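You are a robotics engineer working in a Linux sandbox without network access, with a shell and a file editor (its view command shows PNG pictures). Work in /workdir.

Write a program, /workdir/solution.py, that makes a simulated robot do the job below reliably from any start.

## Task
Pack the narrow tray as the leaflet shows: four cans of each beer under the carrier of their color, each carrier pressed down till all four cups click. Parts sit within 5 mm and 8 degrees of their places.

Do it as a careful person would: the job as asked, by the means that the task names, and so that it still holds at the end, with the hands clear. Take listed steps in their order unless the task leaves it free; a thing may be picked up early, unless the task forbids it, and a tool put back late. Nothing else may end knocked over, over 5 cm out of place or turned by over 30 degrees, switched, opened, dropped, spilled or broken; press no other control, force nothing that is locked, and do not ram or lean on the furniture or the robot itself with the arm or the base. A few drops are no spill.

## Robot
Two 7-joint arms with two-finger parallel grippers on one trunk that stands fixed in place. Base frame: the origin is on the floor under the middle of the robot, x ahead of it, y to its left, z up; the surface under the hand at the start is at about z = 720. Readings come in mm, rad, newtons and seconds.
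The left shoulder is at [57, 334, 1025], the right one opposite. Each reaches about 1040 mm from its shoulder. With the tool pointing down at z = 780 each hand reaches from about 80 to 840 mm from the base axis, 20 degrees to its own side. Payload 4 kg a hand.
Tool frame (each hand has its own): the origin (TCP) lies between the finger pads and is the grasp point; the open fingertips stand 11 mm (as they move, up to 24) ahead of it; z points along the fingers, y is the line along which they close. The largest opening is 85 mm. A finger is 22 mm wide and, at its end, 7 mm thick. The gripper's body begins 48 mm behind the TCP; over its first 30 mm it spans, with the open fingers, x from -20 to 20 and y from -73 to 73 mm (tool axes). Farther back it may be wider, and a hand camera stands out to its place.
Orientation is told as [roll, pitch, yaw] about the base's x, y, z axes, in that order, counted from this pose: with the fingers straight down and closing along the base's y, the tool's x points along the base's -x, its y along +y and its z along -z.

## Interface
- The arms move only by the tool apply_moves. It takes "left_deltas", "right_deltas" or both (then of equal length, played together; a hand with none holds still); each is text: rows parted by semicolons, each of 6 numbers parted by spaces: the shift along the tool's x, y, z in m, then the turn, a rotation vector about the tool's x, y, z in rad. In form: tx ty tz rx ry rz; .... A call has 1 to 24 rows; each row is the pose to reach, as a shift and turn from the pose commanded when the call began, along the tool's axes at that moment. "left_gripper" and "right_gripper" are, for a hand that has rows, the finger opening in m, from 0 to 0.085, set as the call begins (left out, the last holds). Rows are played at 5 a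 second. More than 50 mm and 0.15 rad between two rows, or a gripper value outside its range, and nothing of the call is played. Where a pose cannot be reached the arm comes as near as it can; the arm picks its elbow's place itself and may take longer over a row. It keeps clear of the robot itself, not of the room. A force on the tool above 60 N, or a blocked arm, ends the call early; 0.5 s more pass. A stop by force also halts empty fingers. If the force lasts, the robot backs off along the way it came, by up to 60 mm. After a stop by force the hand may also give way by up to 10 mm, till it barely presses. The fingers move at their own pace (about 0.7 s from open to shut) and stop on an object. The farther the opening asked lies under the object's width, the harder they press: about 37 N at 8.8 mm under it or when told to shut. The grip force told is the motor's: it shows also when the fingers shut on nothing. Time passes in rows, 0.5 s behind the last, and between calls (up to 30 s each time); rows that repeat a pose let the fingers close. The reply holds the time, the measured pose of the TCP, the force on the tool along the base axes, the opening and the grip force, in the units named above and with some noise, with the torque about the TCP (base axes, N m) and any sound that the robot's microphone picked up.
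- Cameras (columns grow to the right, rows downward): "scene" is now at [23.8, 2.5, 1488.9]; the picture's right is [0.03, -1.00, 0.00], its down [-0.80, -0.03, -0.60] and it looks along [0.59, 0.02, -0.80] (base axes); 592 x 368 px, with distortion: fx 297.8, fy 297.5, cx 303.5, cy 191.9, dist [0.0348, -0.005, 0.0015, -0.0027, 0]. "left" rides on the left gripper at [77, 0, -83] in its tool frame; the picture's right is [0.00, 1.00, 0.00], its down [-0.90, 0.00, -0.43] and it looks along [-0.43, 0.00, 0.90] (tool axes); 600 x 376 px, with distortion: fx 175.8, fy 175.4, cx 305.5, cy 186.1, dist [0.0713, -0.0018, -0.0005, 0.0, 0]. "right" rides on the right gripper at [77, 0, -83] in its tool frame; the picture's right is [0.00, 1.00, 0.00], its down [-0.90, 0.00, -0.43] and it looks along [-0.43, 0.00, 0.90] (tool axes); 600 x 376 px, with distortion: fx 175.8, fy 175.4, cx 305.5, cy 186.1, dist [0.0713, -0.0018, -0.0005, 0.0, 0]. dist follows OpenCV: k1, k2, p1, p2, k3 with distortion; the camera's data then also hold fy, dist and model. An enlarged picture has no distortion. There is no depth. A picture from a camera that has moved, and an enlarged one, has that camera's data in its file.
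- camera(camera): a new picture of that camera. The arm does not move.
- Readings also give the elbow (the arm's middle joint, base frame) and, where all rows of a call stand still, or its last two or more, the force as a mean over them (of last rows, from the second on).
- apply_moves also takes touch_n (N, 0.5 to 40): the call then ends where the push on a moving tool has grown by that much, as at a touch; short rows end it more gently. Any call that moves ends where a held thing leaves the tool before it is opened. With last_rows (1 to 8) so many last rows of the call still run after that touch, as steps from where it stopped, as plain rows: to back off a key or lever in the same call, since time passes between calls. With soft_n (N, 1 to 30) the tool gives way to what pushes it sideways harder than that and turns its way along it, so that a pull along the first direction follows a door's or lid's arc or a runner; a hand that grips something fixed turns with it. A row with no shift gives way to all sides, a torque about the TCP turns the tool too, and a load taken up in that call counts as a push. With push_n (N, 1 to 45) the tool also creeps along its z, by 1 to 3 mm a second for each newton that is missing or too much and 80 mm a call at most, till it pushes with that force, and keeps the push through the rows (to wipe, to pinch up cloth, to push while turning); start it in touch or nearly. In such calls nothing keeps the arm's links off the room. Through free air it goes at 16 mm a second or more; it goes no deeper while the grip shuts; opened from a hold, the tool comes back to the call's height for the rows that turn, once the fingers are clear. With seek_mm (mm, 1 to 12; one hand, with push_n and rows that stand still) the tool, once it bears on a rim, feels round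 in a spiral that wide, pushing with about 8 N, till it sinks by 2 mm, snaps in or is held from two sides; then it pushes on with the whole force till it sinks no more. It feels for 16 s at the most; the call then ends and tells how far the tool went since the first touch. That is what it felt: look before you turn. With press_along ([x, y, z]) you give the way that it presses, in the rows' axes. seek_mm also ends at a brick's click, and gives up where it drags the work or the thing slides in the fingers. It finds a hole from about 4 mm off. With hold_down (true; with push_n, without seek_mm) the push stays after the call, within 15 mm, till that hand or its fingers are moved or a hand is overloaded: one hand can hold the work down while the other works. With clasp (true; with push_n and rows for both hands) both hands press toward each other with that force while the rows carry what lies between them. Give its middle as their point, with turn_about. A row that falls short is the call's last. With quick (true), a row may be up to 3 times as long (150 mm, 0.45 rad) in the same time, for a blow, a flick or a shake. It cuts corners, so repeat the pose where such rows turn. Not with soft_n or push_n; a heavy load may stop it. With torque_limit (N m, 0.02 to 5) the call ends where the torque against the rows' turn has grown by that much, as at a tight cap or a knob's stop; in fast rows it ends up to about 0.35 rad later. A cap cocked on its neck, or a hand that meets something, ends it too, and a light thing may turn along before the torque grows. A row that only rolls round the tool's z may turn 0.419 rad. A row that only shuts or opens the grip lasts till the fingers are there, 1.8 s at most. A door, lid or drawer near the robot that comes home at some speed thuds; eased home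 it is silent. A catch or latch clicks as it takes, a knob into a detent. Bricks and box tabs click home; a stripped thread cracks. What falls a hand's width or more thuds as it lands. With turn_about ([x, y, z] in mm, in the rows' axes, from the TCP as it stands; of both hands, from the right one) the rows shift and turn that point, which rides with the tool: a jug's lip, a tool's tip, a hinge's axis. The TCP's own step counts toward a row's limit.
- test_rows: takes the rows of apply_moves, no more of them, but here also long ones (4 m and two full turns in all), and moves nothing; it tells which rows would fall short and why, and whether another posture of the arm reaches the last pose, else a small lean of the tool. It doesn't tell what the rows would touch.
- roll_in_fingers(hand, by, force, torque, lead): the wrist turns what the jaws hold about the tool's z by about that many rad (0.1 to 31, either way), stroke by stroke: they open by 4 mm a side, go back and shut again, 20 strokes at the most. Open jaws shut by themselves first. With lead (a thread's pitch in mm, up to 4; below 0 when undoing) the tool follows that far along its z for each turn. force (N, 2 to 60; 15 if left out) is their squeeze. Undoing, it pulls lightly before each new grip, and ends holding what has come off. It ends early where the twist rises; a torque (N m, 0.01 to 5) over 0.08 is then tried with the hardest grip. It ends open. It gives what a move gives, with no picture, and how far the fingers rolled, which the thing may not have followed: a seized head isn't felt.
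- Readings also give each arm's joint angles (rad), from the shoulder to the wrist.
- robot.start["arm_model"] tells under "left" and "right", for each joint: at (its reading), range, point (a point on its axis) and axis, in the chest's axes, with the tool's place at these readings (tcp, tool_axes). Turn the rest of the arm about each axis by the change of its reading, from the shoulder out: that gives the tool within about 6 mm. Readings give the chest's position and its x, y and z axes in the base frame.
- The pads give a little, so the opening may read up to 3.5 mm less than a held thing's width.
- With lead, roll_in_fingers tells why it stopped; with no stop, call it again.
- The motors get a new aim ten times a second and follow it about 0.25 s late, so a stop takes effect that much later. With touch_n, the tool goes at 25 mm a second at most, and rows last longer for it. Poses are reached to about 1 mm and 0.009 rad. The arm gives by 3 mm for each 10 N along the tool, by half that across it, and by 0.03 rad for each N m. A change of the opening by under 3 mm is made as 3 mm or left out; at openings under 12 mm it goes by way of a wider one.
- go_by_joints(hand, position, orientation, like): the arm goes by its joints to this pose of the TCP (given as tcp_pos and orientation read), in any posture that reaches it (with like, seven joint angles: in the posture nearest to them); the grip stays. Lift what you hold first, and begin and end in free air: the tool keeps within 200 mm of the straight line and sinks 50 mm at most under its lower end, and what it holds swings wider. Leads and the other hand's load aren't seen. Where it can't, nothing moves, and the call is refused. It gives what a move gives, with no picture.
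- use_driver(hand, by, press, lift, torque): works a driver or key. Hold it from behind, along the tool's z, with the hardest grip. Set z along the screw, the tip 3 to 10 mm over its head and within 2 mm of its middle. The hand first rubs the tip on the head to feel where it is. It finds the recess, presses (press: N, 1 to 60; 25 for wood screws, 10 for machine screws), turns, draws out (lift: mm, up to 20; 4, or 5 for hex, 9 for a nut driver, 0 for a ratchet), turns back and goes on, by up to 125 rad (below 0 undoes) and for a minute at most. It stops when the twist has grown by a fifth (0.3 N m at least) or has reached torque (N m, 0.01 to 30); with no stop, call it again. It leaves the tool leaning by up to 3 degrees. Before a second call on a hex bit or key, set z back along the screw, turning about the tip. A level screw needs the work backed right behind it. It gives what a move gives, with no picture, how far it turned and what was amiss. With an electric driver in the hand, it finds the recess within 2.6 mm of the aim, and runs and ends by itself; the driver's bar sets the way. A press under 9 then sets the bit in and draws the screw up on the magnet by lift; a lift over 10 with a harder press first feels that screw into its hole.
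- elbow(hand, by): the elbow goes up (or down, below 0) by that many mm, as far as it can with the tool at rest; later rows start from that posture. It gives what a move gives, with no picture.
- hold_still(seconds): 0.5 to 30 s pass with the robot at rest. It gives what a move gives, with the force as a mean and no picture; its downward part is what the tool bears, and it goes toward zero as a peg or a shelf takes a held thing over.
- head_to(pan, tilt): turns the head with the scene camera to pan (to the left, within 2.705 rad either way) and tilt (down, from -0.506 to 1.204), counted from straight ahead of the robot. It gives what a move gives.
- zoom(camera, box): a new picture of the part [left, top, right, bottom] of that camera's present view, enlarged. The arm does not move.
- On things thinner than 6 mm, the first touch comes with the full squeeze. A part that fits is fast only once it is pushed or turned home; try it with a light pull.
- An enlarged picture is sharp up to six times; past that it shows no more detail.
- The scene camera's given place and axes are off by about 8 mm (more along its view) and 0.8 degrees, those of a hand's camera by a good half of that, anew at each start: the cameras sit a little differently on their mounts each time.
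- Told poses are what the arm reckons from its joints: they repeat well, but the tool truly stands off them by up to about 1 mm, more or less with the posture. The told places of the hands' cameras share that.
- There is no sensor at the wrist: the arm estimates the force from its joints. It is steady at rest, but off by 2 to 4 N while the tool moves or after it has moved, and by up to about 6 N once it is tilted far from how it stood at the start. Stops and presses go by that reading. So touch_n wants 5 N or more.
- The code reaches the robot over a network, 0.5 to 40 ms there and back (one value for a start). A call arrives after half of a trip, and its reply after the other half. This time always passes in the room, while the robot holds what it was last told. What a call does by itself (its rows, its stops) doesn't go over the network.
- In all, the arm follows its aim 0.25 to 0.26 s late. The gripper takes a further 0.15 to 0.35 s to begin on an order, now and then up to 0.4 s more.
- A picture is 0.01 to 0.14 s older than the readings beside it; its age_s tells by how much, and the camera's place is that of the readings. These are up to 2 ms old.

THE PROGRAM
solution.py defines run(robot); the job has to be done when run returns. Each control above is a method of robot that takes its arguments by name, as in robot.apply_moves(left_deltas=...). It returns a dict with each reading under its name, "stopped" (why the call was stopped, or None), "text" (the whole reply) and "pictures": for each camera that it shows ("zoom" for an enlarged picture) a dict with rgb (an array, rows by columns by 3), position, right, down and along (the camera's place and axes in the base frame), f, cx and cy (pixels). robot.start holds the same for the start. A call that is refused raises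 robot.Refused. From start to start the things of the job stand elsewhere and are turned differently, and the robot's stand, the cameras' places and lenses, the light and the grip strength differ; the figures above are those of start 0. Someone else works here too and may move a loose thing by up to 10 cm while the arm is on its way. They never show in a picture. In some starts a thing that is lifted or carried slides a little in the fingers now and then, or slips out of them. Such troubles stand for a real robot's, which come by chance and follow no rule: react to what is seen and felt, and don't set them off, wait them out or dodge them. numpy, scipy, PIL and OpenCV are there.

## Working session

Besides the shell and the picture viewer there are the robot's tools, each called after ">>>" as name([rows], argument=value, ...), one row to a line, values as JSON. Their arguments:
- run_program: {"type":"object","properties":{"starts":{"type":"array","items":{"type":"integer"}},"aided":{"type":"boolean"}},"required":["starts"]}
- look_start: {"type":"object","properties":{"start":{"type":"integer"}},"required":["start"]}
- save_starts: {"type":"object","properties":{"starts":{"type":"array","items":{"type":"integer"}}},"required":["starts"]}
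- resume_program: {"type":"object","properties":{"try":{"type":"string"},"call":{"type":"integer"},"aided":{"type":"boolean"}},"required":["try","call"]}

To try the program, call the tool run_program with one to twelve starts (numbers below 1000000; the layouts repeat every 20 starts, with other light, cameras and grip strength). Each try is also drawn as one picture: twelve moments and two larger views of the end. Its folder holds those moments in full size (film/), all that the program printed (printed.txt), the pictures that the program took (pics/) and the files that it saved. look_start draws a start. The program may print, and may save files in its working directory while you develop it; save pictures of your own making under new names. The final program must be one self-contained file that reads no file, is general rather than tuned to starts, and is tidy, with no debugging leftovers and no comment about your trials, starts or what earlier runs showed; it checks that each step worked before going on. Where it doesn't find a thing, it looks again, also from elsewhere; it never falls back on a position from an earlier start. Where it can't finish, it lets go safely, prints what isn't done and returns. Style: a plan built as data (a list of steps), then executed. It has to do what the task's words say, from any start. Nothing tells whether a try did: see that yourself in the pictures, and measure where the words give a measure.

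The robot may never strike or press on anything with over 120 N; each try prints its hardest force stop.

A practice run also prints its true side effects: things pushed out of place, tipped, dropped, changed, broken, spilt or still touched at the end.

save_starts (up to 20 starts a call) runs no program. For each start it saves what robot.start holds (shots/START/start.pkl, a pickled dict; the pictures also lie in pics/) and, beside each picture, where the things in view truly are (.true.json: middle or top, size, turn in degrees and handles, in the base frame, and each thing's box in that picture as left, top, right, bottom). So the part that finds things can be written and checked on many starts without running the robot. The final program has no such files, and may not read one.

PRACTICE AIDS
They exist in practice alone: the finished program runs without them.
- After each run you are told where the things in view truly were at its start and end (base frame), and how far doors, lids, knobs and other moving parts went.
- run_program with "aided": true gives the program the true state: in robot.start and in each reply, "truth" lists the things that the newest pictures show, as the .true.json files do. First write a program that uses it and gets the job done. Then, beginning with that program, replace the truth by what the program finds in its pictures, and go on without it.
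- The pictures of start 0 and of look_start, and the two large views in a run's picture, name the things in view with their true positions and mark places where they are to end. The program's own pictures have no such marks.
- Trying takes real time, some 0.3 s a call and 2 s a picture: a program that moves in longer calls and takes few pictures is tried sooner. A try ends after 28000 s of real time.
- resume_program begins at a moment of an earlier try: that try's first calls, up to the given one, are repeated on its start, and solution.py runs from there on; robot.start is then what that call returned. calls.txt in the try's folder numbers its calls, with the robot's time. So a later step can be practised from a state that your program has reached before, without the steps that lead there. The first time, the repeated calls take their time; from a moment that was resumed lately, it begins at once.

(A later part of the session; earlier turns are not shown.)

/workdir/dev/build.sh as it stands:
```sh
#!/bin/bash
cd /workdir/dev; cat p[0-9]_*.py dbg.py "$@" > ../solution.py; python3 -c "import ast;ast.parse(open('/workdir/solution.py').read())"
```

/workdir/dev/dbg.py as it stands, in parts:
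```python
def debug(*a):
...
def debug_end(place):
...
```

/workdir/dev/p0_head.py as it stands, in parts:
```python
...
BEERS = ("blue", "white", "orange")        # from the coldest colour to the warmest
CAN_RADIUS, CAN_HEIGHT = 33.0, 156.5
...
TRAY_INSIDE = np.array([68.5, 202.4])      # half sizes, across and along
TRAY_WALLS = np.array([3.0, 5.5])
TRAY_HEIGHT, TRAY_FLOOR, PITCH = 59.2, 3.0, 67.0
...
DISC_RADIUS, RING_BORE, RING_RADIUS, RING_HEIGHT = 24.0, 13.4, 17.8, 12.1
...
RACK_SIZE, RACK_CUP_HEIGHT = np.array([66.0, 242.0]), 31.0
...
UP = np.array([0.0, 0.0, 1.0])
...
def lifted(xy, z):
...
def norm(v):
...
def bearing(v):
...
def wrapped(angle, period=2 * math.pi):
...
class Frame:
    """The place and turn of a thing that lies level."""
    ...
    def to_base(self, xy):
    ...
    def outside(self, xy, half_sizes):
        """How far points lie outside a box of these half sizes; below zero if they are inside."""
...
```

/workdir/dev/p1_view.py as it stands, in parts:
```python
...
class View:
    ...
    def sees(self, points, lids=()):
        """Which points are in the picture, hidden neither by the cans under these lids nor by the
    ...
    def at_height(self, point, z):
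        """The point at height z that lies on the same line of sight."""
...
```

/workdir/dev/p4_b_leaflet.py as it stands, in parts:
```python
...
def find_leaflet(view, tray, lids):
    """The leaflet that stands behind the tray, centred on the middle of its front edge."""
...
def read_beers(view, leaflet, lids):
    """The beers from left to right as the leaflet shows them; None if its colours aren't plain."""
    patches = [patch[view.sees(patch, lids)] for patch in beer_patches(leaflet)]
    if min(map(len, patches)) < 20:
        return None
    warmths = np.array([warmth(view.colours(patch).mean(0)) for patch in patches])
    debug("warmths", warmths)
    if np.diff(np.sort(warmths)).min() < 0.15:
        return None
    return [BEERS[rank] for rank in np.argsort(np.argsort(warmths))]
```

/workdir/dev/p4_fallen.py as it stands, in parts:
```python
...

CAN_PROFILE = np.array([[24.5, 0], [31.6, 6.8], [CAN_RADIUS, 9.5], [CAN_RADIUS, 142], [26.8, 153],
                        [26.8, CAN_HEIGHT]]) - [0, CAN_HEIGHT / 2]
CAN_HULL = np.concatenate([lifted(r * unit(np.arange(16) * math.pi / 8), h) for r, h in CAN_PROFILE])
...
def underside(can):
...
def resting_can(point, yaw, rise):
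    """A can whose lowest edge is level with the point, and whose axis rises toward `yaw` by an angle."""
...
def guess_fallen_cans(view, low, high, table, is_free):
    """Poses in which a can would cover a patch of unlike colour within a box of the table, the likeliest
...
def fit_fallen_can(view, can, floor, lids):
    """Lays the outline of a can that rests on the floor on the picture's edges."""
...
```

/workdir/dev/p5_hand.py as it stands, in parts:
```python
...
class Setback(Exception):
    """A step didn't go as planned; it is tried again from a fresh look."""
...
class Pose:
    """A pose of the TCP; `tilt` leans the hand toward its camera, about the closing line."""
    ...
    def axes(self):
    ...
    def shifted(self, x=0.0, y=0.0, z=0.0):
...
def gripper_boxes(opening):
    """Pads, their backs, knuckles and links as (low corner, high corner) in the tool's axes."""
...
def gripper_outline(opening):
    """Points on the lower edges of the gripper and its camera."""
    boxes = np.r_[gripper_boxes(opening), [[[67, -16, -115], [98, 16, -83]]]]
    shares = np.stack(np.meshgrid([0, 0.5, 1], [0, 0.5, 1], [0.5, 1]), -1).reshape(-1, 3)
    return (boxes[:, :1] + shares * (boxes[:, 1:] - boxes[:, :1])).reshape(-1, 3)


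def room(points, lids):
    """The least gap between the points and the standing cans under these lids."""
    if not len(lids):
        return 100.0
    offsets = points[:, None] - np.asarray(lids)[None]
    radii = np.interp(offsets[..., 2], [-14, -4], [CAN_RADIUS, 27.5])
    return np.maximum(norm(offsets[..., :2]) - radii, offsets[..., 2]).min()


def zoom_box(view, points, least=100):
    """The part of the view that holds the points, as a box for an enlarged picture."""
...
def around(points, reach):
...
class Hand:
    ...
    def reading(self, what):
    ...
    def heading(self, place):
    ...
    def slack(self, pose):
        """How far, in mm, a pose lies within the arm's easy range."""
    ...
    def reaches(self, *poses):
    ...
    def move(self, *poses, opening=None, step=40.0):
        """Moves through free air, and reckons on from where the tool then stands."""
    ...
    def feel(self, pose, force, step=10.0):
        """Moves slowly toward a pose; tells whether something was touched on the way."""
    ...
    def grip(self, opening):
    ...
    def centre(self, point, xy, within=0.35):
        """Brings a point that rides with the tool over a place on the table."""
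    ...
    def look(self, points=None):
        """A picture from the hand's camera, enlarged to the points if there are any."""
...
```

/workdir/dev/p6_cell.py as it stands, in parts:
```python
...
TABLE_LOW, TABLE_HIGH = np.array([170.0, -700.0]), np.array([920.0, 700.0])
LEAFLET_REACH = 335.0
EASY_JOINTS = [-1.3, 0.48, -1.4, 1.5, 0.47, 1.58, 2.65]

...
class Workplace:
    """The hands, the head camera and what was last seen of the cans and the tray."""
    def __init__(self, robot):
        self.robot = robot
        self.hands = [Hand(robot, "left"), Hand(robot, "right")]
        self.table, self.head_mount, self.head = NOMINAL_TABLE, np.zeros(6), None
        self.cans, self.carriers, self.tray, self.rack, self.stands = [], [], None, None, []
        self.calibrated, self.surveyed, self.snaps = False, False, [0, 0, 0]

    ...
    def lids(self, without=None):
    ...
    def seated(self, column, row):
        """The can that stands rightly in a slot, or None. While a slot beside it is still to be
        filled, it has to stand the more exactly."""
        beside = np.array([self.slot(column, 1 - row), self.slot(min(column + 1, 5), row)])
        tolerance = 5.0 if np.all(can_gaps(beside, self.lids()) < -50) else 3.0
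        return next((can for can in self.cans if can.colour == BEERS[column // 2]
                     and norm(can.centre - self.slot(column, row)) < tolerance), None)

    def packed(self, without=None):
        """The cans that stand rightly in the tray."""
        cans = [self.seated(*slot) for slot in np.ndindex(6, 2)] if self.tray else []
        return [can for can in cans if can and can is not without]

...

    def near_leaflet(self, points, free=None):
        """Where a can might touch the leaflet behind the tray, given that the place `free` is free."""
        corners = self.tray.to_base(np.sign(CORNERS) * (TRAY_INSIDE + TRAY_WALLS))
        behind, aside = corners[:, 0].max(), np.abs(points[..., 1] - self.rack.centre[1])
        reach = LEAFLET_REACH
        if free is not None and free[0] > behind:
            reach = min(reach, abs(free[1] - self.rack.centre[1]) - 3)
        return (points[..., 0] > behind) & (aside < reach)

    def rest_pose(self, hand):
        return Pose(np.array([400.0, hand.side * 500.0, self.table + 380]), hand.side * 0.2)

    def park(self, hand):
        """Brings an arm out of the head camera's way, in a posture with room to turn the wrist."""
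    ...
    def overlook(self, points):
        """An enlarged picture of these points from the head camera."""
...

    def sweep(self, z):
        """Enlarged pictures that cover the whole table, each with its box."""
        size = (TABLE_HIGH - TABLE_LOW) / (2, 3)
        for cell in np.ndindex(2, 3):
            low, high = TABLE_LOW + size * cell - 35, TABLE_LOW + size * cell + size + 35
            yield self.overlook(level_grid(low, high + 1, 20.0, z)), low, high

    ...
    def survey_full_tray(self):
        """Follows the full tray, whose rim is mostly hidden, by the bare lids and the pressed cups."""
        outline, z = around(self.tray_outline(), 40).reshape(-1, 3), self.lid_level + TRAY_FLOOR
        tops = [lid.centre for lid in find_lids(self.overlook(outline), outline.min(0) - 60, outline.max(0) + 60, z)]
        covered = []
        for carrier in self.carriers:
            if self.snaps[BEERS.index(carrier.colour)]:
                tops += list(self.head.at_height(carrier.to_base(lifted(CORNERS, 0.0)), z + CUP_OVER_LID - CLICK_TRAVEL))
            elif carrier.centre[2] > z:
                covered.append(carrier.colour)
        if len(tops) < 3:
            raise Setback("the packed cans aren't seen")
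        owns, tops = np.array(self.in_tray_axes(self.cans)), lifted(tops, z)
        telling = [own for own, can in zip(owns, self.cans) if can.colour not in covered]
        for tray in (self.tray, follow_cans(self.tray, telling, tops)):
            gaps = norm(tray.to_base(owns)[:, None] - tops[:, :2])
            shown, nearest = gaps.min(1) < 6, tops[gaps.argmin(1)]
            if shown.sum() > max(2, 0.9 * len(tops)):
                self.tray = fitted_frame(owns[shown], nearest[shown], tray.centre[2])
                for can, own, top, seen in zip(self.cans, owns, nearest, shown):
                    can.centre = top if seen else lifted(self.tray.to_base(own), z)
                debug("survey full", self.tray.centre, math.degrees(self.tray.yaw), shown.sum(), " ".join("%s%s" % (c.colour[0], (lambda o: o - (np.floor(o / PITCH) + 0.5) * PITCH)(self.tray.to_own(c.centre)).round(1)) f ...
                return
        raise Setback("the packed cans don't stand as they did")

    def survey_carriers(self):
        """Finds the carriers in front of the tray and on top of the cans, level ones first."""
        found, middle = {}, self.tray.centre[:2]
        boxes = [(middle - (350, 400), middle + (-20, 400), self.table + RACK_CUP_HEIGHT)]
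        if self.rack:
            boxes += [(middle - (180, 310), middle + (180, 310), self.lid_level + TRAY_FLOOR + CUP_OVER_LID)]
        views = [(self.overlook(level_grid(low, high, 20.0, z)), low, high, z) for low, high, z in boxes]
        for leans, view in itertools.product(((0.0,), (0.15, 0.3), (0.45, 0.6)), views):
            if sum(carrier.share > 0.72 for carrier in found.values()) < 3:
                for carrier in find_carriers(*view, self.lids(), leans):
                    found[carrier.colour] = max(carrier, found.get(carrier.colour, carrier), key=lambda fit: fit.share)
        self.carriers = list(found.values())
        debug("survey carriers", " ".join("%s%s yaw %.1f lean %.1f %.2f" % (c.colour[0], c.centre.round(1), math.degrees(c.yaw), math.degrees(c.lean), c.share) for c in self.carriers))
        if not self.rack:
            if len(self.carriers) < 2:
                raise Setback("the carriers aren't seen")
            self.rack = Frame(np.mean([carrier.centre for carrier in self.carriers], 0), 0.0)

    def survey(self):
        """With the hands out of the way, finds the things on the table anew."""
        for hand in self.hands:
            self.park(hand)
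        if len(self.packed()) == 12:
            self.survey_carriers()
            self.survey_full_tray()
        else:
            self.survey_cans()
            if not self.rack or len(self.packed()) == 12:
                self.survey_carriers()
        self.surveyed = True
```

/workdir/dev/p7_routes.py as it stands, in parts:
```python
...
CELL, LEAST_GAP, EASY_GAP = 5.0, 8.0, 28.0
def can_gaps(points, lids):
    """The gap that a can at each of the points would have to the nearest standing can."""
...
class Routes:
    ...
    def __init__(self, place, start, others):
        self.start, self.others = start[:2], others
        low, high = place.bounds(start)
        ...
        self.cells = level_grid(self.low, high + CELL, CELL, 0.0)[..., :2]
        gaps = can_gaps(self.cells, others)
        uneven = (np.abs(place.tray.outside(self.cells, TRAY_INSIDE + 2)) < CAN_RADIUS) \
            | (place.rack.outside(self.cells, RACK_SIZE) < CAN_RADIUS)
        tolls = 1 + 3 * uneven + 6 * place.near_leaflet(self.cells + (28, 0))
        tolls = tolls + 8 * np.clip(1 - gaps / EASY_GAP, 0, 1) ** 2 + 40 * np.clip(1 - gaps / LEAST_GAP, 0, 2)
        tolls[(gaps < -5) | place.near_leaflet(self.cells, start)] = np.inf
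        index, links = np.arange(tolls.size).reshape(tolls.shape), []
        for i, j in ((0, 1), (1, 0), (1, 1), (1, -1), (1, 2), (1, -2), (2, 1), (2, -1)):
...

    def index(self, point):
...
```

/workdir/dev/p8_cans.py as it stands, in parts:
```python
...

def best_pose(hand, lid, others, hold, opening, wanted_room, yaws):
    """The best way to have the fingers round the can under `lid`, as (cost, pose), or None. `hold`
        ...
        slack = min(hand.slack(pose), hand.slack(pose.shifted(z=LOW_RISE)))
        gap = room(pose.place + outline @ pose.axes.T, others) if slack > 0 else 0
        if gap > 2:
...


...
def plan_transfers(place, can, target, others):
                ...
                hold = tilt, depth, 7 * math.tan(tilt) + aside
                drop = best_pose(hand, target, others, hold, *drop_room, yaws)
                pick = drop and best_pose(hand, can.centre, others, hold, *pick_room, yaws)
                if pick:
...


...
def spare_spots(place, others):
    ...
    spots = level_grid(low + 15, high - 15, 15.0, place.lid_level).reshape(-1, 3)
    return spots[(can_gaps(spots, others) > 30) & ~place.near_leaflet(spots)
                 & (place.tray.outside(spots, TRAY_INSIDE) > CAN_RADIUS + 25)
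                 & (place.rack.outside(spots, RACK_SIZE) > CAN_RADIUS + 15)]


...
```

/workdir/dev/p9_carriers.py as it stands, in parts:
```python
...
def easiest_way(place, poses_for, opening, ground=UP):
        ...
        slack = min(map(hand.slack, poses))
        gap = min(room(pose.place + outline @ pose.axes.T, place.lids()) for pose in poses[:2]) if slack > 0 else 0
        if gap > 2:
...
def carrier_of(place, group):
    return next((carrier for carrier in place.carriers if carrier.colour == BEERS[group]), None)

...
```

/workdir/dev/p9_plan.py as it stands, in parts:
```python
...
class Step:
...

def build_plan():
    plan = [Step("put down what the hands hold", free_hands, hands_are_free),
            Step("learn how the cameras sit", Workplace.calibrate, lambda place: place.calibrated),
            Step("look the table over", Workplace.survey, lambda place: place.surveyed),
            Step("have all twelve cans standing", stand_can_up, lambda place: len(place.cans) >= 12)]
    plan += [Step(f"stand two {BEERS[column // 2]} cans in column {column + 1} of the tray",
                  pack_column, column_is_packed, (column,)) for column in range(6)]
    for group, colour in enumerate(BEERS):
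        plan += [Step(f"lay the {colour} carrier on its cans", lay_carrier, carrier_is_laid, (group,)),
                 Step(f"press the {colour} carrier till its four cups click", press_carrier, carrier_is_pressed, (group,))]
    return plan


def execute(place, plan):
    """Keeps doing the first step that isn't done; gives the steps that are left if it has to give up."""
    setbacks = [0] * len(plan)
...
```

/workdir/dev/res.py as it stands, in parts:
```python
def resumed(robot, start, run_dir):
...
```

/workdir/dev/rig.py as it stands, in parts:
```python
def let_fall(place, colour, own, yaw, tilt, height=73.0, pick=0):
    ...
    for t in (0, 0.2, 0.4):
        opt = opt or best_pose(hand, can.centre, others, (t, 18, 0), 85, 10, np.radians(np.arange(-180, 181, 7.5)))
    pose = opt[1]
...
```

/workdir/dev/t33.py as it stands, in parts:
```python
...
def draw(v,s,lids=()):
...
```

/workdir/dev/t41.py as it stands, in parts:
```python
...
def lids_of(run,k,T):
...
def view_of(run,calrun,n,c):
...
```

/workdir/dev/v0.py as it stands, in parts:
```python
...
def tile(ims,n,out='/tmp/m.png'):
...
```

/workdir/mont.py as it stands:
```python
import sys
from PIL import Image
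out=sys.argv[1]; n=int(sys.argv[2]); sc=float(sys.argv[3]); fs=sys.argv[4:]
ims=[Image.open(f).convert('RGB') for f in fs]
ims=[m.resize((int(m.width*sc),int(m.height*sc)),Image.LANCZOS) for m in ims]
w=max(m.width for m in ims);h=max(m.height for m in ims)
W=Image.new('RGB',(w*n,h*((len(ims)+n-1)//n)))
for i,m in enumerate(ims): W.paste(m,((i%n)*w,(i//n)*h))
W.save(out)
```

View /tmp/m.png

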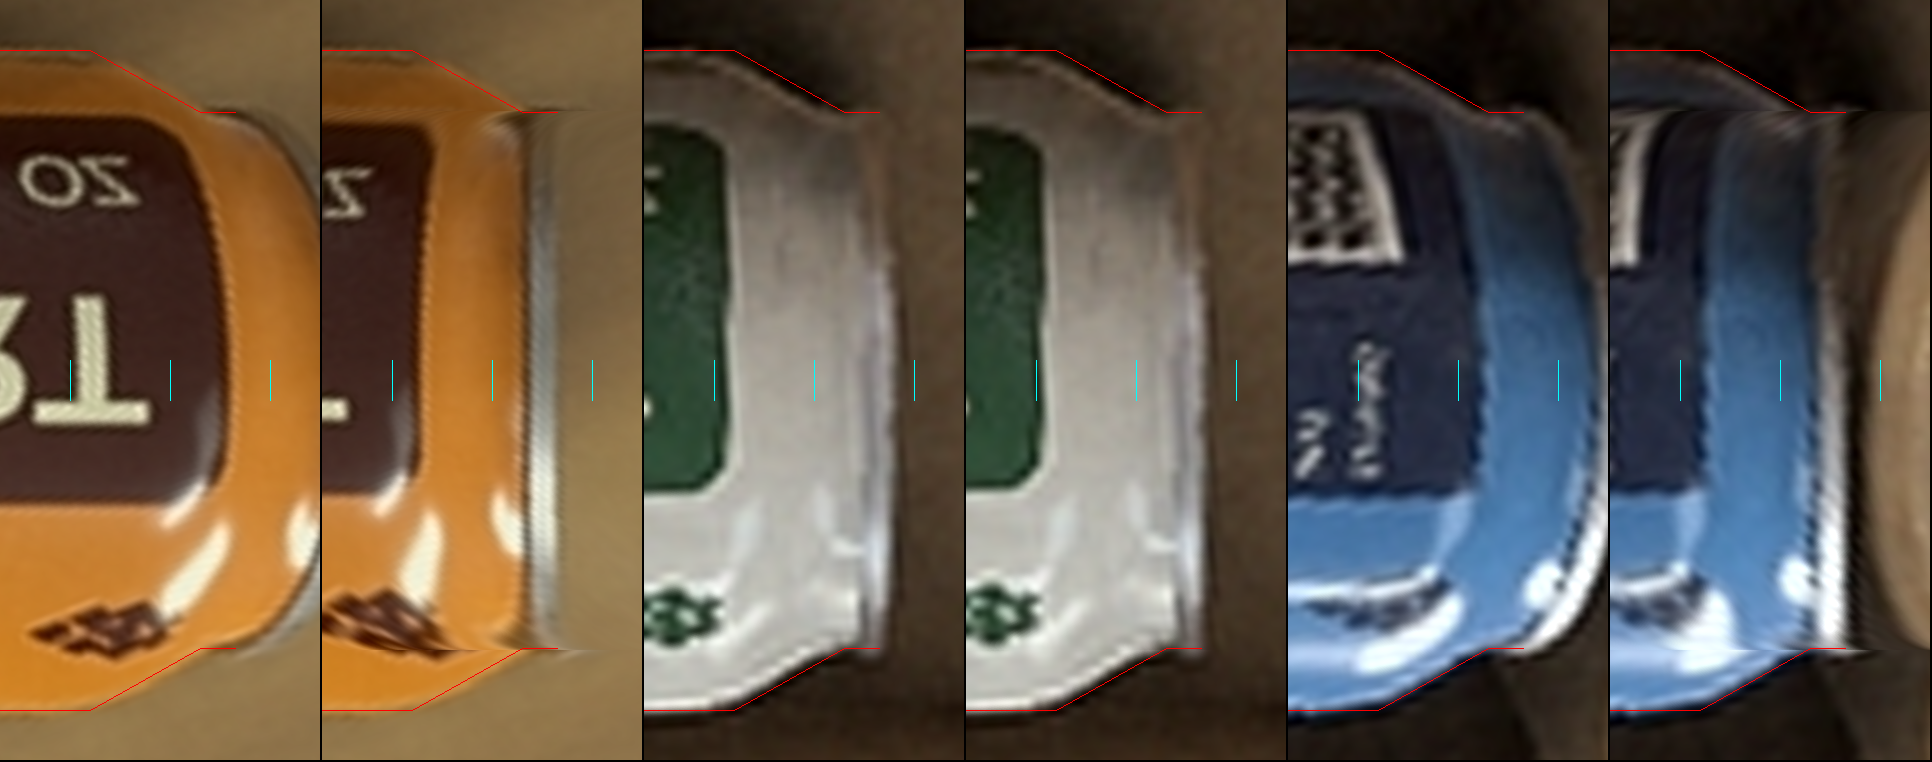

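```bash
cd /workdir/dev; python3 - <<'EOF'
def sub(f,a,b,n=1):
    s=open(f).read(); assert s.count(a)>=1,(f,a); assert n==0 or s.count(a)==n,(f,a,s.count(a)); open(f,'w').write(s.replace(a,b))
sub('p4_fallen.py','''[CAN_RADIUS, 142], [26.8, 153],
                        [26.8, CAN_HEIGHT]])''','''[CAN_RADIUS, 140.7], [26, 153.6],
                        [27, CAN_HEIGHT]])''')
# gaps
sub('p5_hand.py','''    """Points on the lower edges of the gripper and its camera."""
    boxes = np.r_[gripper_boxes(opening), [[[67, -16, -115], [98, 16, -83]]]]''','''    """Points on the lower edges of the fingers, the camera, the gripper's base and the wrist."""
    boxes = np.r_[gripper_boxes(opening), [[[67, -16, -115], [98, 16, -83]], [[-38, -38, -150], [38, 38, -85]],
                                           [[-44, -44, -215], [90, 44, -155]]]]''')
sub('p5_hand.py','''def room(points, lids):
    """The least gap between the points and the standing cans under these lids."""
    if not len(lids):
        return 100.0
    offsets = points[:, None] - np.asarray(lids)[None]
    radii = np.interp(offsets[..., 2], [-14, -4], [CAN_RADIUS, 27.5])
    return np.maximum(norm(offsets[..., :2]) - radii, offsets[..., 2]).min()


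''','')
sub('p6_cell.py','LEAFLET_REACH = 335.0\n','')
sub('p6_cell.py','''        self.cans, self.carriers, self.tray, self.rack, self.stands = [], [], None, None, []
''','''        self.cans, self.carriers, self.stands, self.beers = [], [], [], []
        self.tray, self.rack, self.leaflet = None, None, None
''')
sub('p6_cell.py','can.colour == BEERS[column // 2]','can.colour == self.beers[column // 2]')
sub('p6_cell.py','for slot in np.ndindex(6, 2)] if self.tray else []','for slot in np.ndindex(6, 2)] if self.beers else []')
sub('p6_cell.py','self.snaps[BEERS.index(carrier.colour)]','self.snaps[self.beers.index(carrier.colour)]')
s=open('p6_cell.py').read()
a=s.index('    def near_leaflet'); b=s.index('    def rest_pose')
s=s[:a]+'''    def gaps(self, points, lids):
        """How far points lie from the leaflet and from the standing cans under these lids."""
        offsets = points[..., None, :] - np.reshape(lids, (-1, 3))
        radii = np.interp(offsets[..., 2], [-14, -4], [CAN_RADIUS, 27.5])
        from_cans = np.maximum(norm(offsets[..., :2]) - radii, offsets[..., 2]).min(-1, initial=100)
        return np.minimum(from_cans, leaflet_gaps(self.leaflet, points))

    def low_gaps(self, points):
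        """How far points lie from the tray's walls and from the rack with its carriers."""
        heights = points[..., 2] - self.table
        from_walls = np.maximum(-self.tray.outside(points, TRAY_INSIDE), self.tray.outside(points, TRAY_INSIDE + TRAY_WALLS))
        from_rack = np.maximum(self.rack.outside(points, RACK_SIZE), heights - RACK_CUP_HEIGHT - RING_HEIGHT)
        return np.minimum(np.maximum(from_walls, heights - TRAY_HEIGHT), from_rack)

    def leaflet_gaps(self, spots):
        """The gap that a can at each of the spots would have to the leaflet."""
        return leaflet_gaps(self.leaflet, lifted(spots, self.leaflet.centre[2])) - CAN_RADIUS

'''+s[b:]
s=s.replace('''    def sweep(self, z):''','''    def lookouts(self, hand, point, height):
        """Poses in which a hand's camera looks at a point from so high above the table."""
        offset, lens_axes = hand.lens_on_tool
        for tilt, turn in itertools.product((-0.3, -0.1, 0.1, 0.3, 0.5), (0.2, 1.3)):
            pose = Pose(point, hand.heading(point) + hand.side * turn, tilt)
            sight = pose.axes @ lens_axes[:, 2]
            pose.place = point + sight * (self.table + height - point[2]) / sight[2] - pose.axes @ offset
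            if hand.slack(pose) > 5 and hand.side * pose.place[1] > -120 and hand.reaches(pose):
                yield pose

    def hand_views(self, points, height=430.0):
        """Pictures of these points from each hand that gets to look at them, the nearer hand first."""
        middle = np.reshape(points, (-1, 3)).mean(0)
        for hand in sorted(self.hands, key=lambda hand: -hand.side * middle[1]):
            pose = next(self.lookouts(hand, middle, height), None)
            if pose:
                hand.move(pose, step=48.0)
                view = hand.look(points)
                self.park(hand)
                yield view

    def views(self, points):
        """Pictures of these points: from the head and, as long as more are asked for, from the hands."""
        yield self.overlook(points)
        yield from self.hand_views(points)

    def sweep(self, z):''')
s=s.replace('''    def survey(self):''','''    def read_leaflet(self):
        """Finds the leaflet, and reads from it in which order the beers are to stand."""
        for view in self.views(around(self.tray.centre + (250, 0, 60), 380)):
            self.leaflet = find_leaflet(view, self.tray, self.lids())
            self.beers = read_beers(view, self.leaflet, self.lids())
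            debug("LEAFLET", self.leaflet.centre, math.degrees(self.leaflet.yaw), self.leaflet.share, self.beers)
            if self.beers:
                return
        raise Setback("the leaflet can't be read")

    def survey(self):''')
s=s.replace('''            self.rack = Frame(np.mean([carrier.centre for carrier in self.carriers], 0), 0.0)''','''            centres = [self.head.at_height(carrier.centre, self.table + RACK_CUP_HEIGHT) for carrier in self.carriers]
            self.rack = Frame(np.mean(centres, 0), 0.0)''')
open('p6_cell.py','w').write(s)
sub('p4_b_leaflet.py','''    """The beers from left to right as the leaflet shows them; None if its colours aren't plain."""''','''    """The beers from left to right as the leaflet shows them; none if its colours aren't plain."""''')
sub('p4_b_leaflet.py','''    if min(map(len, patches)) < 20:
        return None''','''    if leaflet.share < 0.4 or min(map(len, patches)) < 20:
        return []''')
sub('p4_b_leaflet.py','''    if np.diff(np.sort(warmths)).min() < 0.15:
        return None
    return [BEERS[rank] for rank in np.argsort(np.argsort(warmths))]''','''    plain = np.diff(np.sort(warmths)).min() > 0.3
    return [BEERS[rank] for rank in np.argsort(np.argsort(warmths))] if plain else []''')
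sub('p7_routes.py','''        gaps = can_gaps(self.cells, others)
        uneven = (np.abs(place.tray.outside(self.cells, TRAY_INSIDE + 2)) < CAN_RADIUS) \\
            | (place.rack.outside(self.cells, RACK_SIZE) < CAN_RADIUS)
        tolls = 1 + 3 * uneven + 6 * place.near_leaflet(self.cells + (28, 0))
        tolls = tolls + 8 * np.clip(1 - gaps / EASY_GAP, 0, 1) ** 2 + 40 * np.clip(1 - gaps / LEAST_GAP, 0, 2)
        tolls[(gaps < -5) | place.near_leaflet(self.cells, start)] = np.inf
''','''        gaps = np.minimum(can_gaps(self.cells, others), place.leaflet_gaps(self.cells))
        tolls = 1 + 3 * (place.low_gaps(lifted(self.cells, place.table)) < CAN_RADIUS - 2)
        tolls = tolls + 8 * np.clip(1 - gaps / EASY_GAP, 0, 1) ** 2 + 40 * np.clip(1 - gaps / LEAST_GAP, 0, 2)
        tolls[gaps < -5] = np.inf
''')
sub('p8_cans.py','def best_pose(hand, lid,','def best_pose(place, hand, lid,')
sub('p8_cans.py','= best_pose(hand,','= best_pose(place, hand,',2)
sub('p8_cans.py','and best_pose(hand,','and best_pose(place, hand,')
sub('p8_cans.py','gap = room(pose.place + outline @ pose.axes.T, others) if','gap = place.gaps(pose.place + outline @ pose.axes.T, others).min() if')
sub('p8_cans.py','''    return spots[(can_gaps(spots, others) > 30) & ~place.near_leaflet(spots)
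''','''    return spots[(can_gaps(spots, others) > 30) & (place.leaflet_gaps(spots) > 30)
''')
sub('p8_cans.py','BEERS[column // 2]','place.beers[column // 2]',2)
sub('p9_carriers.py','BEERS[group]','place.beers[group]',0)
sub('p9_carriers.py','gap = min(room(pose.place + outline @ pose.axes.T, place.lids()) for','gap = min(place.gaps(pose.place + outline @ pose.axes.T, place.lids()).min() for')
sub('rig.py','best_pose(hand,','best_pose(place, hand,')
s=open('p9_plan.py').read()
a=s.index('def build_plan'); b=s.index('def execute')
s=s[:a]+'''def build_plan():
    plan = [Step("put down what the hands hold", free_hands, hands_are_free),
            Step("learn how the cameras sit", Workplace.calibrate, lambda place: place.calibrated),
            Step("look the table over", Workplace.survey, lambda place: place.surveyed),
            Step("read the leaflet", Workplace.read_leaflet, lambda place: place.beers),
            Step("have all twelve cans standing", stand_can_up, lambda place: len(place.cans) >= 12)]
    plan += [Step(f"stand two cans of their beer in column {column + 1} of the tray",
                  pack_column, column_is_packed, (column,)) for column in range(6)]
    for group, name in enumerate(("left", "middle", "right")):
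        plan += [Step(f"lay its carrier on the {name} four cans", lay_carrier, carrier_is_laid, (group,)),
                 Step(f"press the {name} carrier till its four cups click", press_carrier, carrier_is_pressed, (group,))]
    return plan


'''+s[b:]
open('p9_plan.py','w').write(s)
EOF
grep -n "room(" p*.py | head -20; cat ../runs/034_start64/calls.txt | tail -30; cat e14.py | head -60
```

```text
p8_cans.py:95:    pick_room, drop_room = (finger_room(place, lid, others) for lid in (can.centre, target))
p8_cans.py:110:def finger_room(place, lid, others):
p8_cans.py:212:    hand.move(plan.pick.shifted(z=75), opening=finger_room(place, known, place.lids(without=plan.can))[0])
p8_cans.py:285:    hand.grip(finger_room(place, plan.target, others)[0])
112 115.3 s apply_moves
113 116.3 s apply_moves
114 117.6 s hold_still
115 117.6 s zoom
116 119.2 s apply_moves
117 120.5 s hold_still
118 122.1 s apply_moves
119 123.4 s hold_still
120 123.4 s zoom
121 125.3 s apply_moves
122 126.6 s hold_still
123 126.6 s zoom
124 129.2 s apply_moves
125 130.5 s hold_still
126 130.6 s zoom
127 132.5 s apply_moves
128 134.5 s apply_moves
129 136.2 s apply_moves
130 137.2 s apply_moves
131 137.2 s test_rows
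132 140.1 s apply_moves
133 140.2 s zoom
134 140.6 s zoom
135 140.7 s zoom
136 140.9 s zoom
137 141.2 s zoom
138 141.5 s zoom
139 141.8 s zoom
140 142.1 s zoom
141 142.5 s zoom

def run(robot):
    place = resumed(robot, 64, "031_start64")
    place.calibrated = True
    place.rack = Frame(np.array([405., -90., 752.]), 0.0)
    place.survey()
    hand = place.hands[0]
    for depth, opening in ((18, 64.5), (18, 54.0), (28, 64.5), (10, 64.5), (10, 54.0)):
        can = min(place.cans, key=lambda c: norm(c.centre[:2] - (445, 357)))
        pose = Pose(can.centre - depth * UP, 1.57, 0.0)
        hand.move(pose.shifted(z=75), opening=85)
        hand.move(pose, step=15)
        f0 = robot.hold_still(seconds=0.6)
        w = hand.grip(opening)
        print("depth", depth, "asked", opening, "width", w, "force", hand.reading("grasp_force"))
        up = pose.shifted(z=30)
        try:
            hand.move(up, step=10)
            for tilt in (0, 0.4, 0.8, 1.1, 0.0):
                hand.move(replace(up, tilt=-tilt).shifted(z=tilt * 30))
                r = robot.hold_still(seconds=0.8)
                print(" tilt", tilt, np.array(r["left_contact_force"]) - f0["left_contact_force"], np.array(r["left_ft_torque"]) - f0["left_ft_torque"], r["left_grip_width"], r["left_grasp_force"])
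                if tilt > 0.7 or not tilt:
                    place.overlook(around([up.place + 60 * UP, up.place - 150 * UP], 150))
            hand.feel(pose.shifted(z=-6), 6.0)
        except Setback as e:
            print(e)
        hand.grip(85)
        hand.move(hand.aim.shifted(z=75), step=15)
        place.survey()
        if len(place.cans) < 11:
            break
```

```bash
cd /workdir/dev; python3 - <<'EOF'
def sub(f,a,b,n=1):
    s=open(f).read(); assert s.count(a)>=1,(f,a); assert n==0 or s.count(a)==n,(f,a,s.count(a)); open(f,'w').write(s.replace(a,b))
sub('p6_cell.py','self.views(around(self.tray.centre + (250, 0, 60), 380))','self.views(self.tray.centre + list(itertools.product((50, 450), (-400, 400), (-60, 220))))')
sub('p6_cell.py','''    def rest_pose(self, hand):''','''    def shows_bare(self, view, points):
        """Which points a view shows over the table, with no can, leaflet or carrier before or behind them."""
        ground = view.at_height(points, self.table)
        bare = view.sees(points) & (self.rack.outside(ground - TABLE_FROM_RACK, TABLE_SIZE) < 0)
        for height in np.arange(0, LEAFLET_SLOPE[2], 16.0):
            bare[bare] = self.gaps(view.at_height(points[bare], self.table + height), self.lids()) > 8
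        for carrier in self.carriers:
            bare &= norm(view.at_height(points, carrier.centre[2]) - carrier.centre) > 80
        return bare

    def rest_pose(self, hand):''')
sub('p6_cell.py','EASY_JOINTS =','TABLE_SIZE, TABLE_FROM_RACK = np.array([345.0, 600.0]), np.array([230.0, 0.0, 0.0])\nEASY_JOINTS =')
EOF
cat > p8_lying.py <<'EOF'


# ---------------------------------------------------------------- standing a fallen can up

GENTLE_GRIP, NECK_HOLD = 64.5, 24.0


def fit_any_way(place, view, guess):
    """The can that lies or leans about as guessed, whichever end its lid is at; None if there is none."""
    fits = []
    for height, flip, rise in itertools.product((1.5, RACK_CUP_HEIGHT, TRAY_HEIGHT), (0, math.pi), (0, 0.3, -0.3, 0.6, 0.95)):
        can = resting_can(lifted(guess.centre, place.table + height), bearing(guess.axes[:, 2]) + flip, rise)
        can.centre = view.at_height(guess.centre, can.centre[2])
        if height < 5 or not rise:
            fits.append(fit_fallen_can(view, can, place.table + height, place.lids()))
    can = max(fits, key=lambda fit: fit.share)
    debug("  fallen fit", can.centre, can.axes[:, 2], " ".join("%.2f" % f.share for f in fits))
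    return can if can.share > 0.66 else None


def find_fallen_can(place):
    """Looks the table over, from the head and then from the hands, for a can that doesn't stand."""
    for side in (0, 1, -1):
        middle = place.tray.centre + (0, 330 * side, 0)
        for overview in place.hand_views(around(middle, 500)) if side else [place.overlook(around(middle, 600))]:
            for guess in guess_fallen_cans(overview, TABLE_LOW, TABLE_HIGH, place.table, place.shows_bare)[:3]:
                debug(" fallen guess", side, guess.centre, guess.axes[:, 2], guess.share)
                for view in place.hand_views(around(guess.centre, 130), 330.0):
                    can = fit_any_way(place, view, guess)
                    if can:
                        return can
    raise Setback("a can is missing")


def stand_can_up(place):
    raise Setback("a can isn't seen standing")
EOF
cat > e16.py <<'EOF'

def run(robot):
    place = resumed(robot, 64, "031_start64")
    place.calibrated = True
    place.survey()
    place.read_leaflet()
    can = find_fallen_can(place)
    print("FOUND", can)
    for t in robot.camera(camera="scene").get("truth", []):
        print(t)
    hand = place.hands[0]
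    d = can.axes[:, 2]
    hold = can.to_base((CAN_HEIGHT / 2 - NECK_HOLD) * UP)
    for facing in (1, -1):
        yaw = wrapped(bearing(facing * d) - 1.4) + 1.4
        pose = Pose(hold, yaw, 0.0)
        print(facing, pose, hand.slack(pose), place.gaps(pose.place + gripper_outline(85) @ pose.axes.T, place.lids()).min())
        if hand.slack(pose) > 0:
            break
    hand.move(pose.shifted(z=200), opening=85)
    hand.move(pose.shifted(z=60))
    print(hand.feel(pose, 8.0))
    print("grip", hand.grip(GENTLE_GRIP), hand.reading("grasp_force"))
    for dz in (25, 50, 75, 95, 115, 140):
        hand.move(pose.shifted(z=dz), step=8.0)
        r = robot.zoom(camera="scene", box=zoom_box(place.head, around([hold, hold + 150 * UP], 150)))
        print(dz, hand.reading("grip_width"), hand.reading("grasp_force"), hand.reading("contact_force"), hand.reading("ft_torque"))
        for t in r.get("truth", []):
            if "can" in str(t) and norm(np.array(t.get("middle", t.get("top")))[:2] - hold[:2]) < 90:
                print("   ", t)
    hand.look(around(hand.aim.place, 100))
    print(hand.feel(pose.shifted(z=90), 7.0, 3.0), hand.aim.place - hold)
    hand.look(around(hand.aim.place, 100))
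    hand.grip(85)
    hand.move(hand.aim.shifted(z=70))
    place.survey()
    debug_end(place)
EOF
./build.sh res.py e16.py
```

```text
(no output)
```

>>> resume_program(try="034_start64", call=141, aided=true)

```text
start 64: the program crashed; ended at 262 s after 107 calls; force stops 0; side effects: none; picture: runs/037_start64/film.png
truly, at the start (base frame, mm): 
truly, at the end (base frame, mm): 
 1.208
  fallen fit [440.24 361.3  773.78] [-0.07 -0.95  0.3 ] 0.35 0.35 0.36 0.28 0.30 0.40 0.38 0.32 0.38 0.34 0.29 0.26 0.23 0.29
 fallen guess 1 [ 654.   -368.    753.63] [-0.34  0.94  0.  ] 0.235
  fallen fit [ 627.59 -363.1   800.64] [-0.15  0.55  0.82] 0.18 0.24 0.20 0.19 0.36 0.20 0.19 0.24 0.22 0.14 0.27 0.20 0.15 0.16
 fallen guess 1 [558.    44.   753.63] [-0.17  0.98  0.  ] 0.224
  fallen fit [544.9   22.18 817.97] [-0.01  1.   -0.08] 0.08 0.11 0.13 0.09 0.36 0.22 0.08 0.07 0.30 0.40 0.12 0.12 0.47 0.16
  fallen fit [543.29  55.87 803.81] [ 0.05 -0.37  0.93] 0.14 0.12 0.17 0.17 0.41 0.25 0.15 0.10 0.25 0.49 0.17 0.32 0.23 0.17
 fallen guess 1 [442.   368.   753.63] [0.17 0.98 0.  ] 0.497
  fallen fit [442.28 360.49 765.72] [ 0.06 -0.97 -0.23] 0.35 0.27 0.37 0.27 0.29 0.42 0.39 0.42 0.40 0.39 0.29 0.37 0.21 0.28
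 fallen guess 1 [618.   332.   798.53] [0.29 0.5  0.81] 0.342
  fallen fit [637.76 326.3  798.1 ] [-0.47 -0.43  0.77] 0.04 0.05 0.05 0.15 0.17 0.04 0.10 0.05 0.17 0.27 0.05 0.06 0.10 0.07
 fallen guess 1 [734.   180.   753.63] [-0.77  0.64  0.  ] 0.313
  fallen fit [739.98 173.8  756.69] [ 0.85 -0.53 -0.02] 0.27 0.20 0.24 0.17 0.33 0.37 0.16 0.42 0.26 0.22 0.26 0.31 0.14 0.18
  fallen fit [731.04 164.23 778.98] [ 0.85 -0.35 -0.4 ] 0.35 0.29 0.34 0.36 0.18 0.23 0.28 0.38 0.15 0.34 0.26 0.29 0.20 0.16
 fallen guess -1 [762.   172.   753.63] [-0.34  0.94  0.  ] 0.356
  fallen fit [755.66 182.77 779.46] [-0.61  0.67  0.42] 0.55 0.36 0.21 0.27 0.18 0.44 0.27 0.36 0.10 0.16 0.32 0.32 0.28 0.36
  fallen fit [751.79 187.59 761.29] [ 0.33 -0.94  0.06] 0.44 0.46 0.27 0.36 0.18 0.54 0.54 0.42 0.22 0.22 0.32 0.25 0.15 0.20
 fallen guess -1 [ 650.   -516.    787.06] [ 0.41 -0.71  0.56] 0.265
  fallen fit [ 656.78 -523.02  801.08] [-0.3   0.46  0.84] 0.09 0.06 0.10 0.06 0.16 0.12 0.09 0.06 0.12 0.34 0.12 0.10 0.07 0.09
 fallen guess -1 [ 374.   -560.    753.63] [0.64 0.77 0.  ] 0.254
  fallen fit [ 379.69 -542.52  804.  ] [0.23 0.27 0.94] 0.12 0.10 0.10 0.13 0.42 0.09 0.10 0.08 0.09 0.28 0.13 0.10 0.17 0.14
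Traceback (most recent call last):
  File "solution.py", line 1988, in run
    can = find_fallen_can(place)
  File "solution.py", line 1660, in find_fallen_can
    raise Setback("a can is missing")
<run_path>.Setback: a can is missing
```

```bash
cd /workdir; head -22 runs/037_start64/printed.txt | cut -c1-250; ls runs/037_start64/pics | grep png | tr '\n' ' '; python3 mont.py /tmp/m.png 4 0.75 $(ls runs/037_start64/pics/*.png | sed -n 13,28p)
```

```text
survey tray [580.74 -90.32 779.83] -0.06 0.966
  packed o[0.1 0.3]
survey cans 10 o[ 426. -383.] o[ 528. -493.] b[ 400. -521.] w[ 541. -372.] b[399. 200.] b[ 648. -367.] w[ 633. -484.] w[678. 183.] b[631. 327.]
survey carriers b[ 404.5 -254.4  753.4] yaw -0.0 lean 0.2 0.85 w[404.2  74.5 754.3] yaw -0.0 lean 0.1 0.93 o[406.2 -90.3 750.6] yaw 0.2 lean 0.4 0.76
warmths [ 1.03 -0.5   0.16]
LEAFLET [ 748.57 -196.59  723.63] 5.968 0.875 ['orange', 'blue', 'white']
 fallen guess 0 [450.   372.   753.63] [0.17 0.98 0.  ] 0.827
  fallen fit [441.69 361.74 769.61] [-0.05 -0.97  0.26] 0.34 0.30 0.32 0.32 0.28 0.44 0.37 0.36 0.38 0.35 0.26 0.38 0.32 0.26
 fallen guess 0 [ 410.   -540.    753.63] [-0.5   0.87  0.  ] 0.327
  fallen fit [ 419.3  -544.93  803.57] [-0.27  0.3   0.91] 0.09 0.17 0.04 0.13 0.47 0.09 0.09 0.13 0.04 0.24 0.12 0.13 0.15 0.09
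 fallen guess 0 [782.   192.   772.48] [-0.61 -0.73  0.3 ] 0.321
  fallen fit [776.7  198.09 794.39] [-0.59 -0.42  0.69] 0.17 0.17 0.15 0.36 0.34 0.15 0.20 0.17 0.10 0.18 0.17 0.17 0.19 0.21
  fallen fit [741.78 175.95 785.36] [-0.66 -0.56  0.5 ] 0.26 0.27 0.27 0.39 0.30 0.28 0.30 0.30 0.29 0.19 0.27 0.28 0.37 0.30
 fallen guess 1 [442.   368.   753.63] [0. 1. 0.] 1.208
  fallen fit [440.24 361.3  773.78] [-0.07 -0.95  0.3 ] 0.35 0.35 0.36 0.28 0.30 0.40 0.38 0.32 0.38 0.34 0.29 0.26 0.23 0.29
 fallen guess 1 [ 654.   -368.    753.63] [-0.34  0.94  0.  ] 0.235
  fallen fit [ 627.59 -363.1   800.64] [-0.15  0.55  0.82] 0.18 0.24 0.20 0.19 0.36 0.20 0.19 0.24 0.22 0.14 0.27 0.20 0.15 0.16
 fallen guess 1 [558.    44.   753.63] [-0.17  0.98  0.  ] 0.224
  fallen fit [544.9   22.18 817.97] [-0.01  1.   -0.08] 0.08 0.11 0.13 0.09 0.36 0.22 0.08 0.07 0.30 0.40 0.12 0.12 0.47 0.16
  fallen fit [543.29  55.87 803.81] [ 0.05 -0.37  0.93] 0.14 0.12 0.17 0.17 0.41 0.25 0.15 0.10 0.25 0.49 0.17 0.32 0.23 0.17
 fallen guess 1 [442.   368.   753.63] [0.17 0.98 0.  ] 0.497
  fallen fit [442.28 360.49 765.72] [ 0.06 -0.97 -0.23] 0.35 0.27 0.37 0.27 0.29 0.42 0.39 0.42 0.40 0.39 0.29 0.37 0.21 0.28
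164_zoom.png 165_scene.png 166_zoom.png 167_zoom.png 168_zoom.png 169_zoom.png 170_zoom.png 171_zoom.png 172_zoom.png 173_zoom.png 174_zoom.png 175_zoom.png 176_zoom.png 179_zoom.png 185_zoom.png 191_zoom.png 196_zoom.png 202_zoom.png 207_zoom.png 213_zoom.png 219_zoom.png 224_zoom.png 230_zoom.png 235_zoom.png 241_zoom.png 246_zoom.png 252_zoom.png 257_zoom.png 263_zoom.png 268_zoom.png 274_zoom.png 279_zoom.png 
```

View /tmp/m.png

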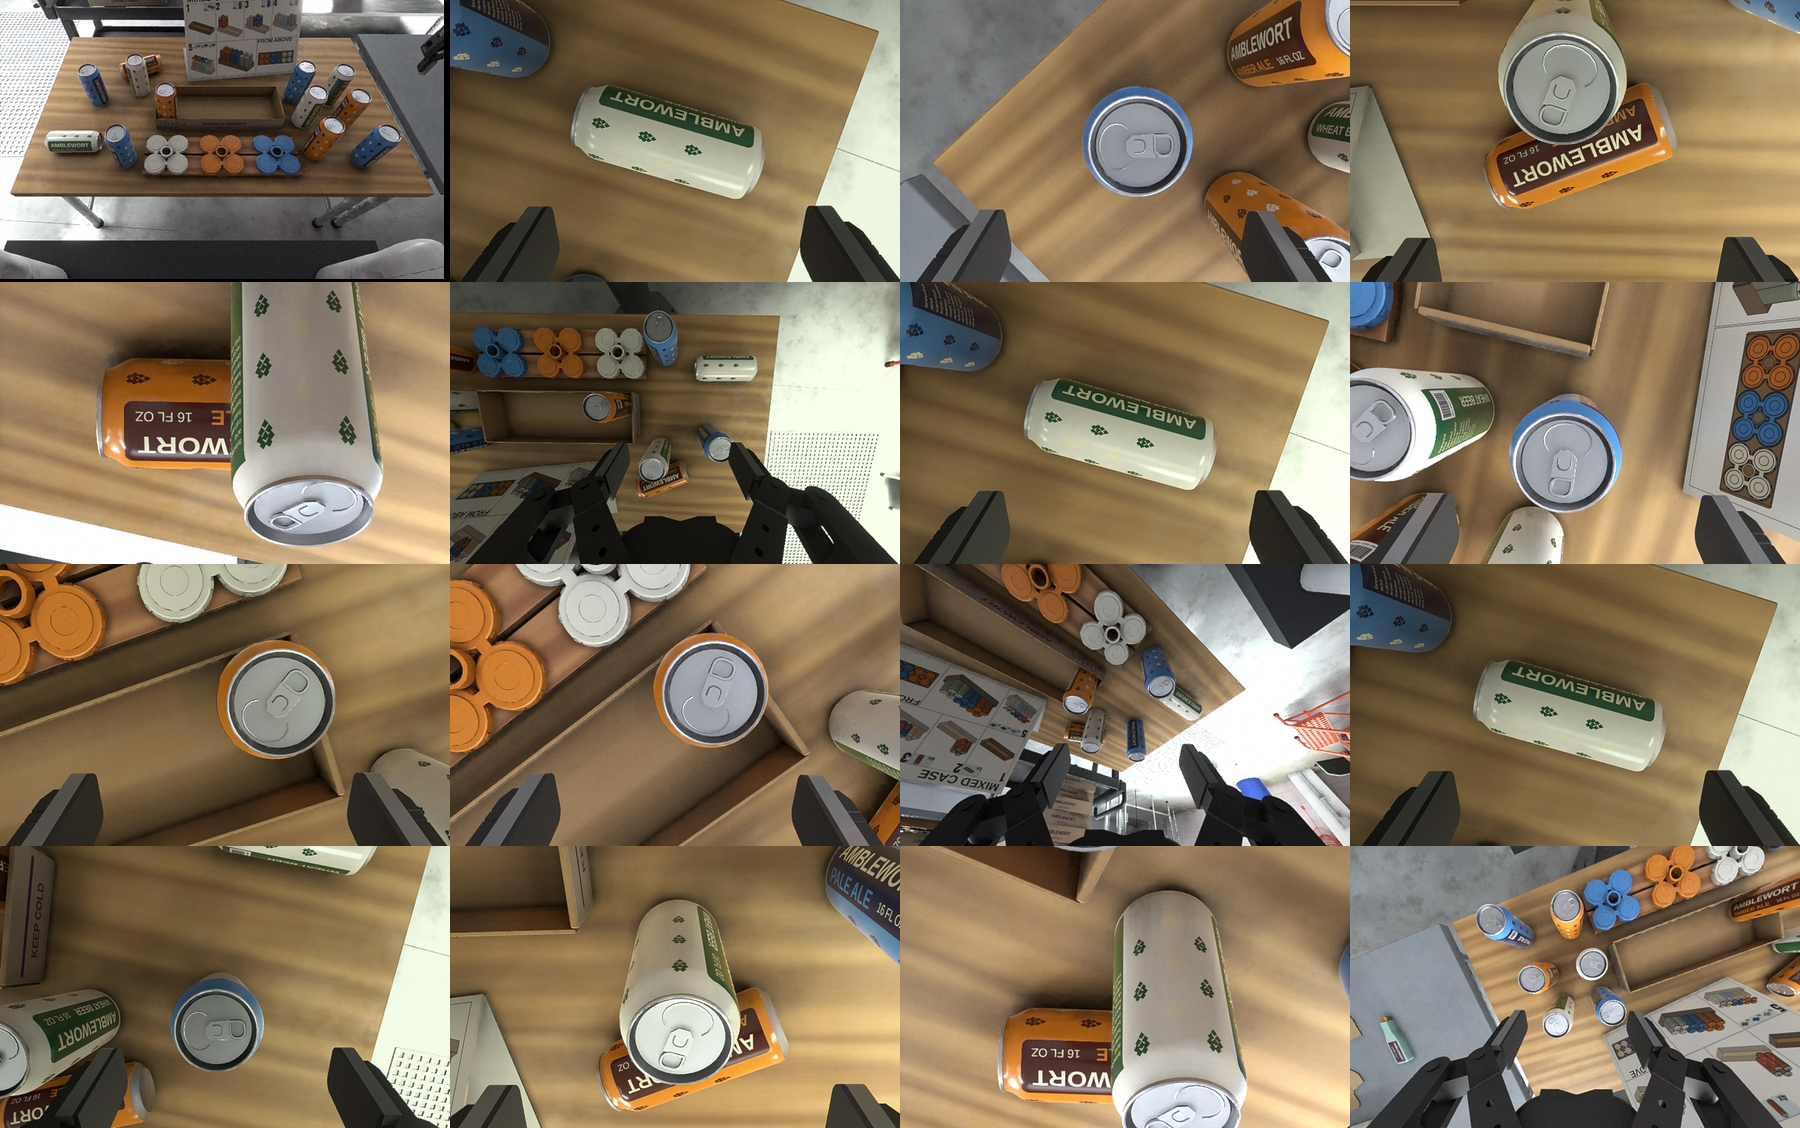

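```bash
cd /workdir/dev; cat > t44.py <<'EOF'
exec(open('t41.py').read().rsplit('if __name__',1)[0])
run,calrun='037_start64','031_start64'
v,T=view_of(run,calrun,179,0); lids=lids_of(run,0,T)+[np.array([547,77,T+159.5])]
ims=[]
for p,yaw in (((450,372),1.4),((450,372),1.4+math.pi),((442,368),1.57),((442,368),-1.57)):
    f=fit_fallen_can(v,resting_can(np.array([*p,T]),yaw,0),T,lids); print(f.centre,f.axes[:,2],f.share,underside(f)-T)
    ims.append(draw(v,f,lids)[100:650,200:1000])
tile(ims,2)
EOF
python3 t44.py
```

```text
[463.13 360.7  771.35] [-0.02  0.96  0.28] 0.34615384615384615 -0.2644026155296615
[442.04 361.99 768.08] [-0.04 -0.97  0.24] 0.4767932489451477 -0.9803336299564762
[440.5  361.15 775.26] [-0.09  0.93  0.36] 0.3684210526315789 -1.0477756235454763
[441.77 361.81 769.2 ] [-0.05 -0.97  0.25] 0.47435897435897434 -0.7076127623662387
```

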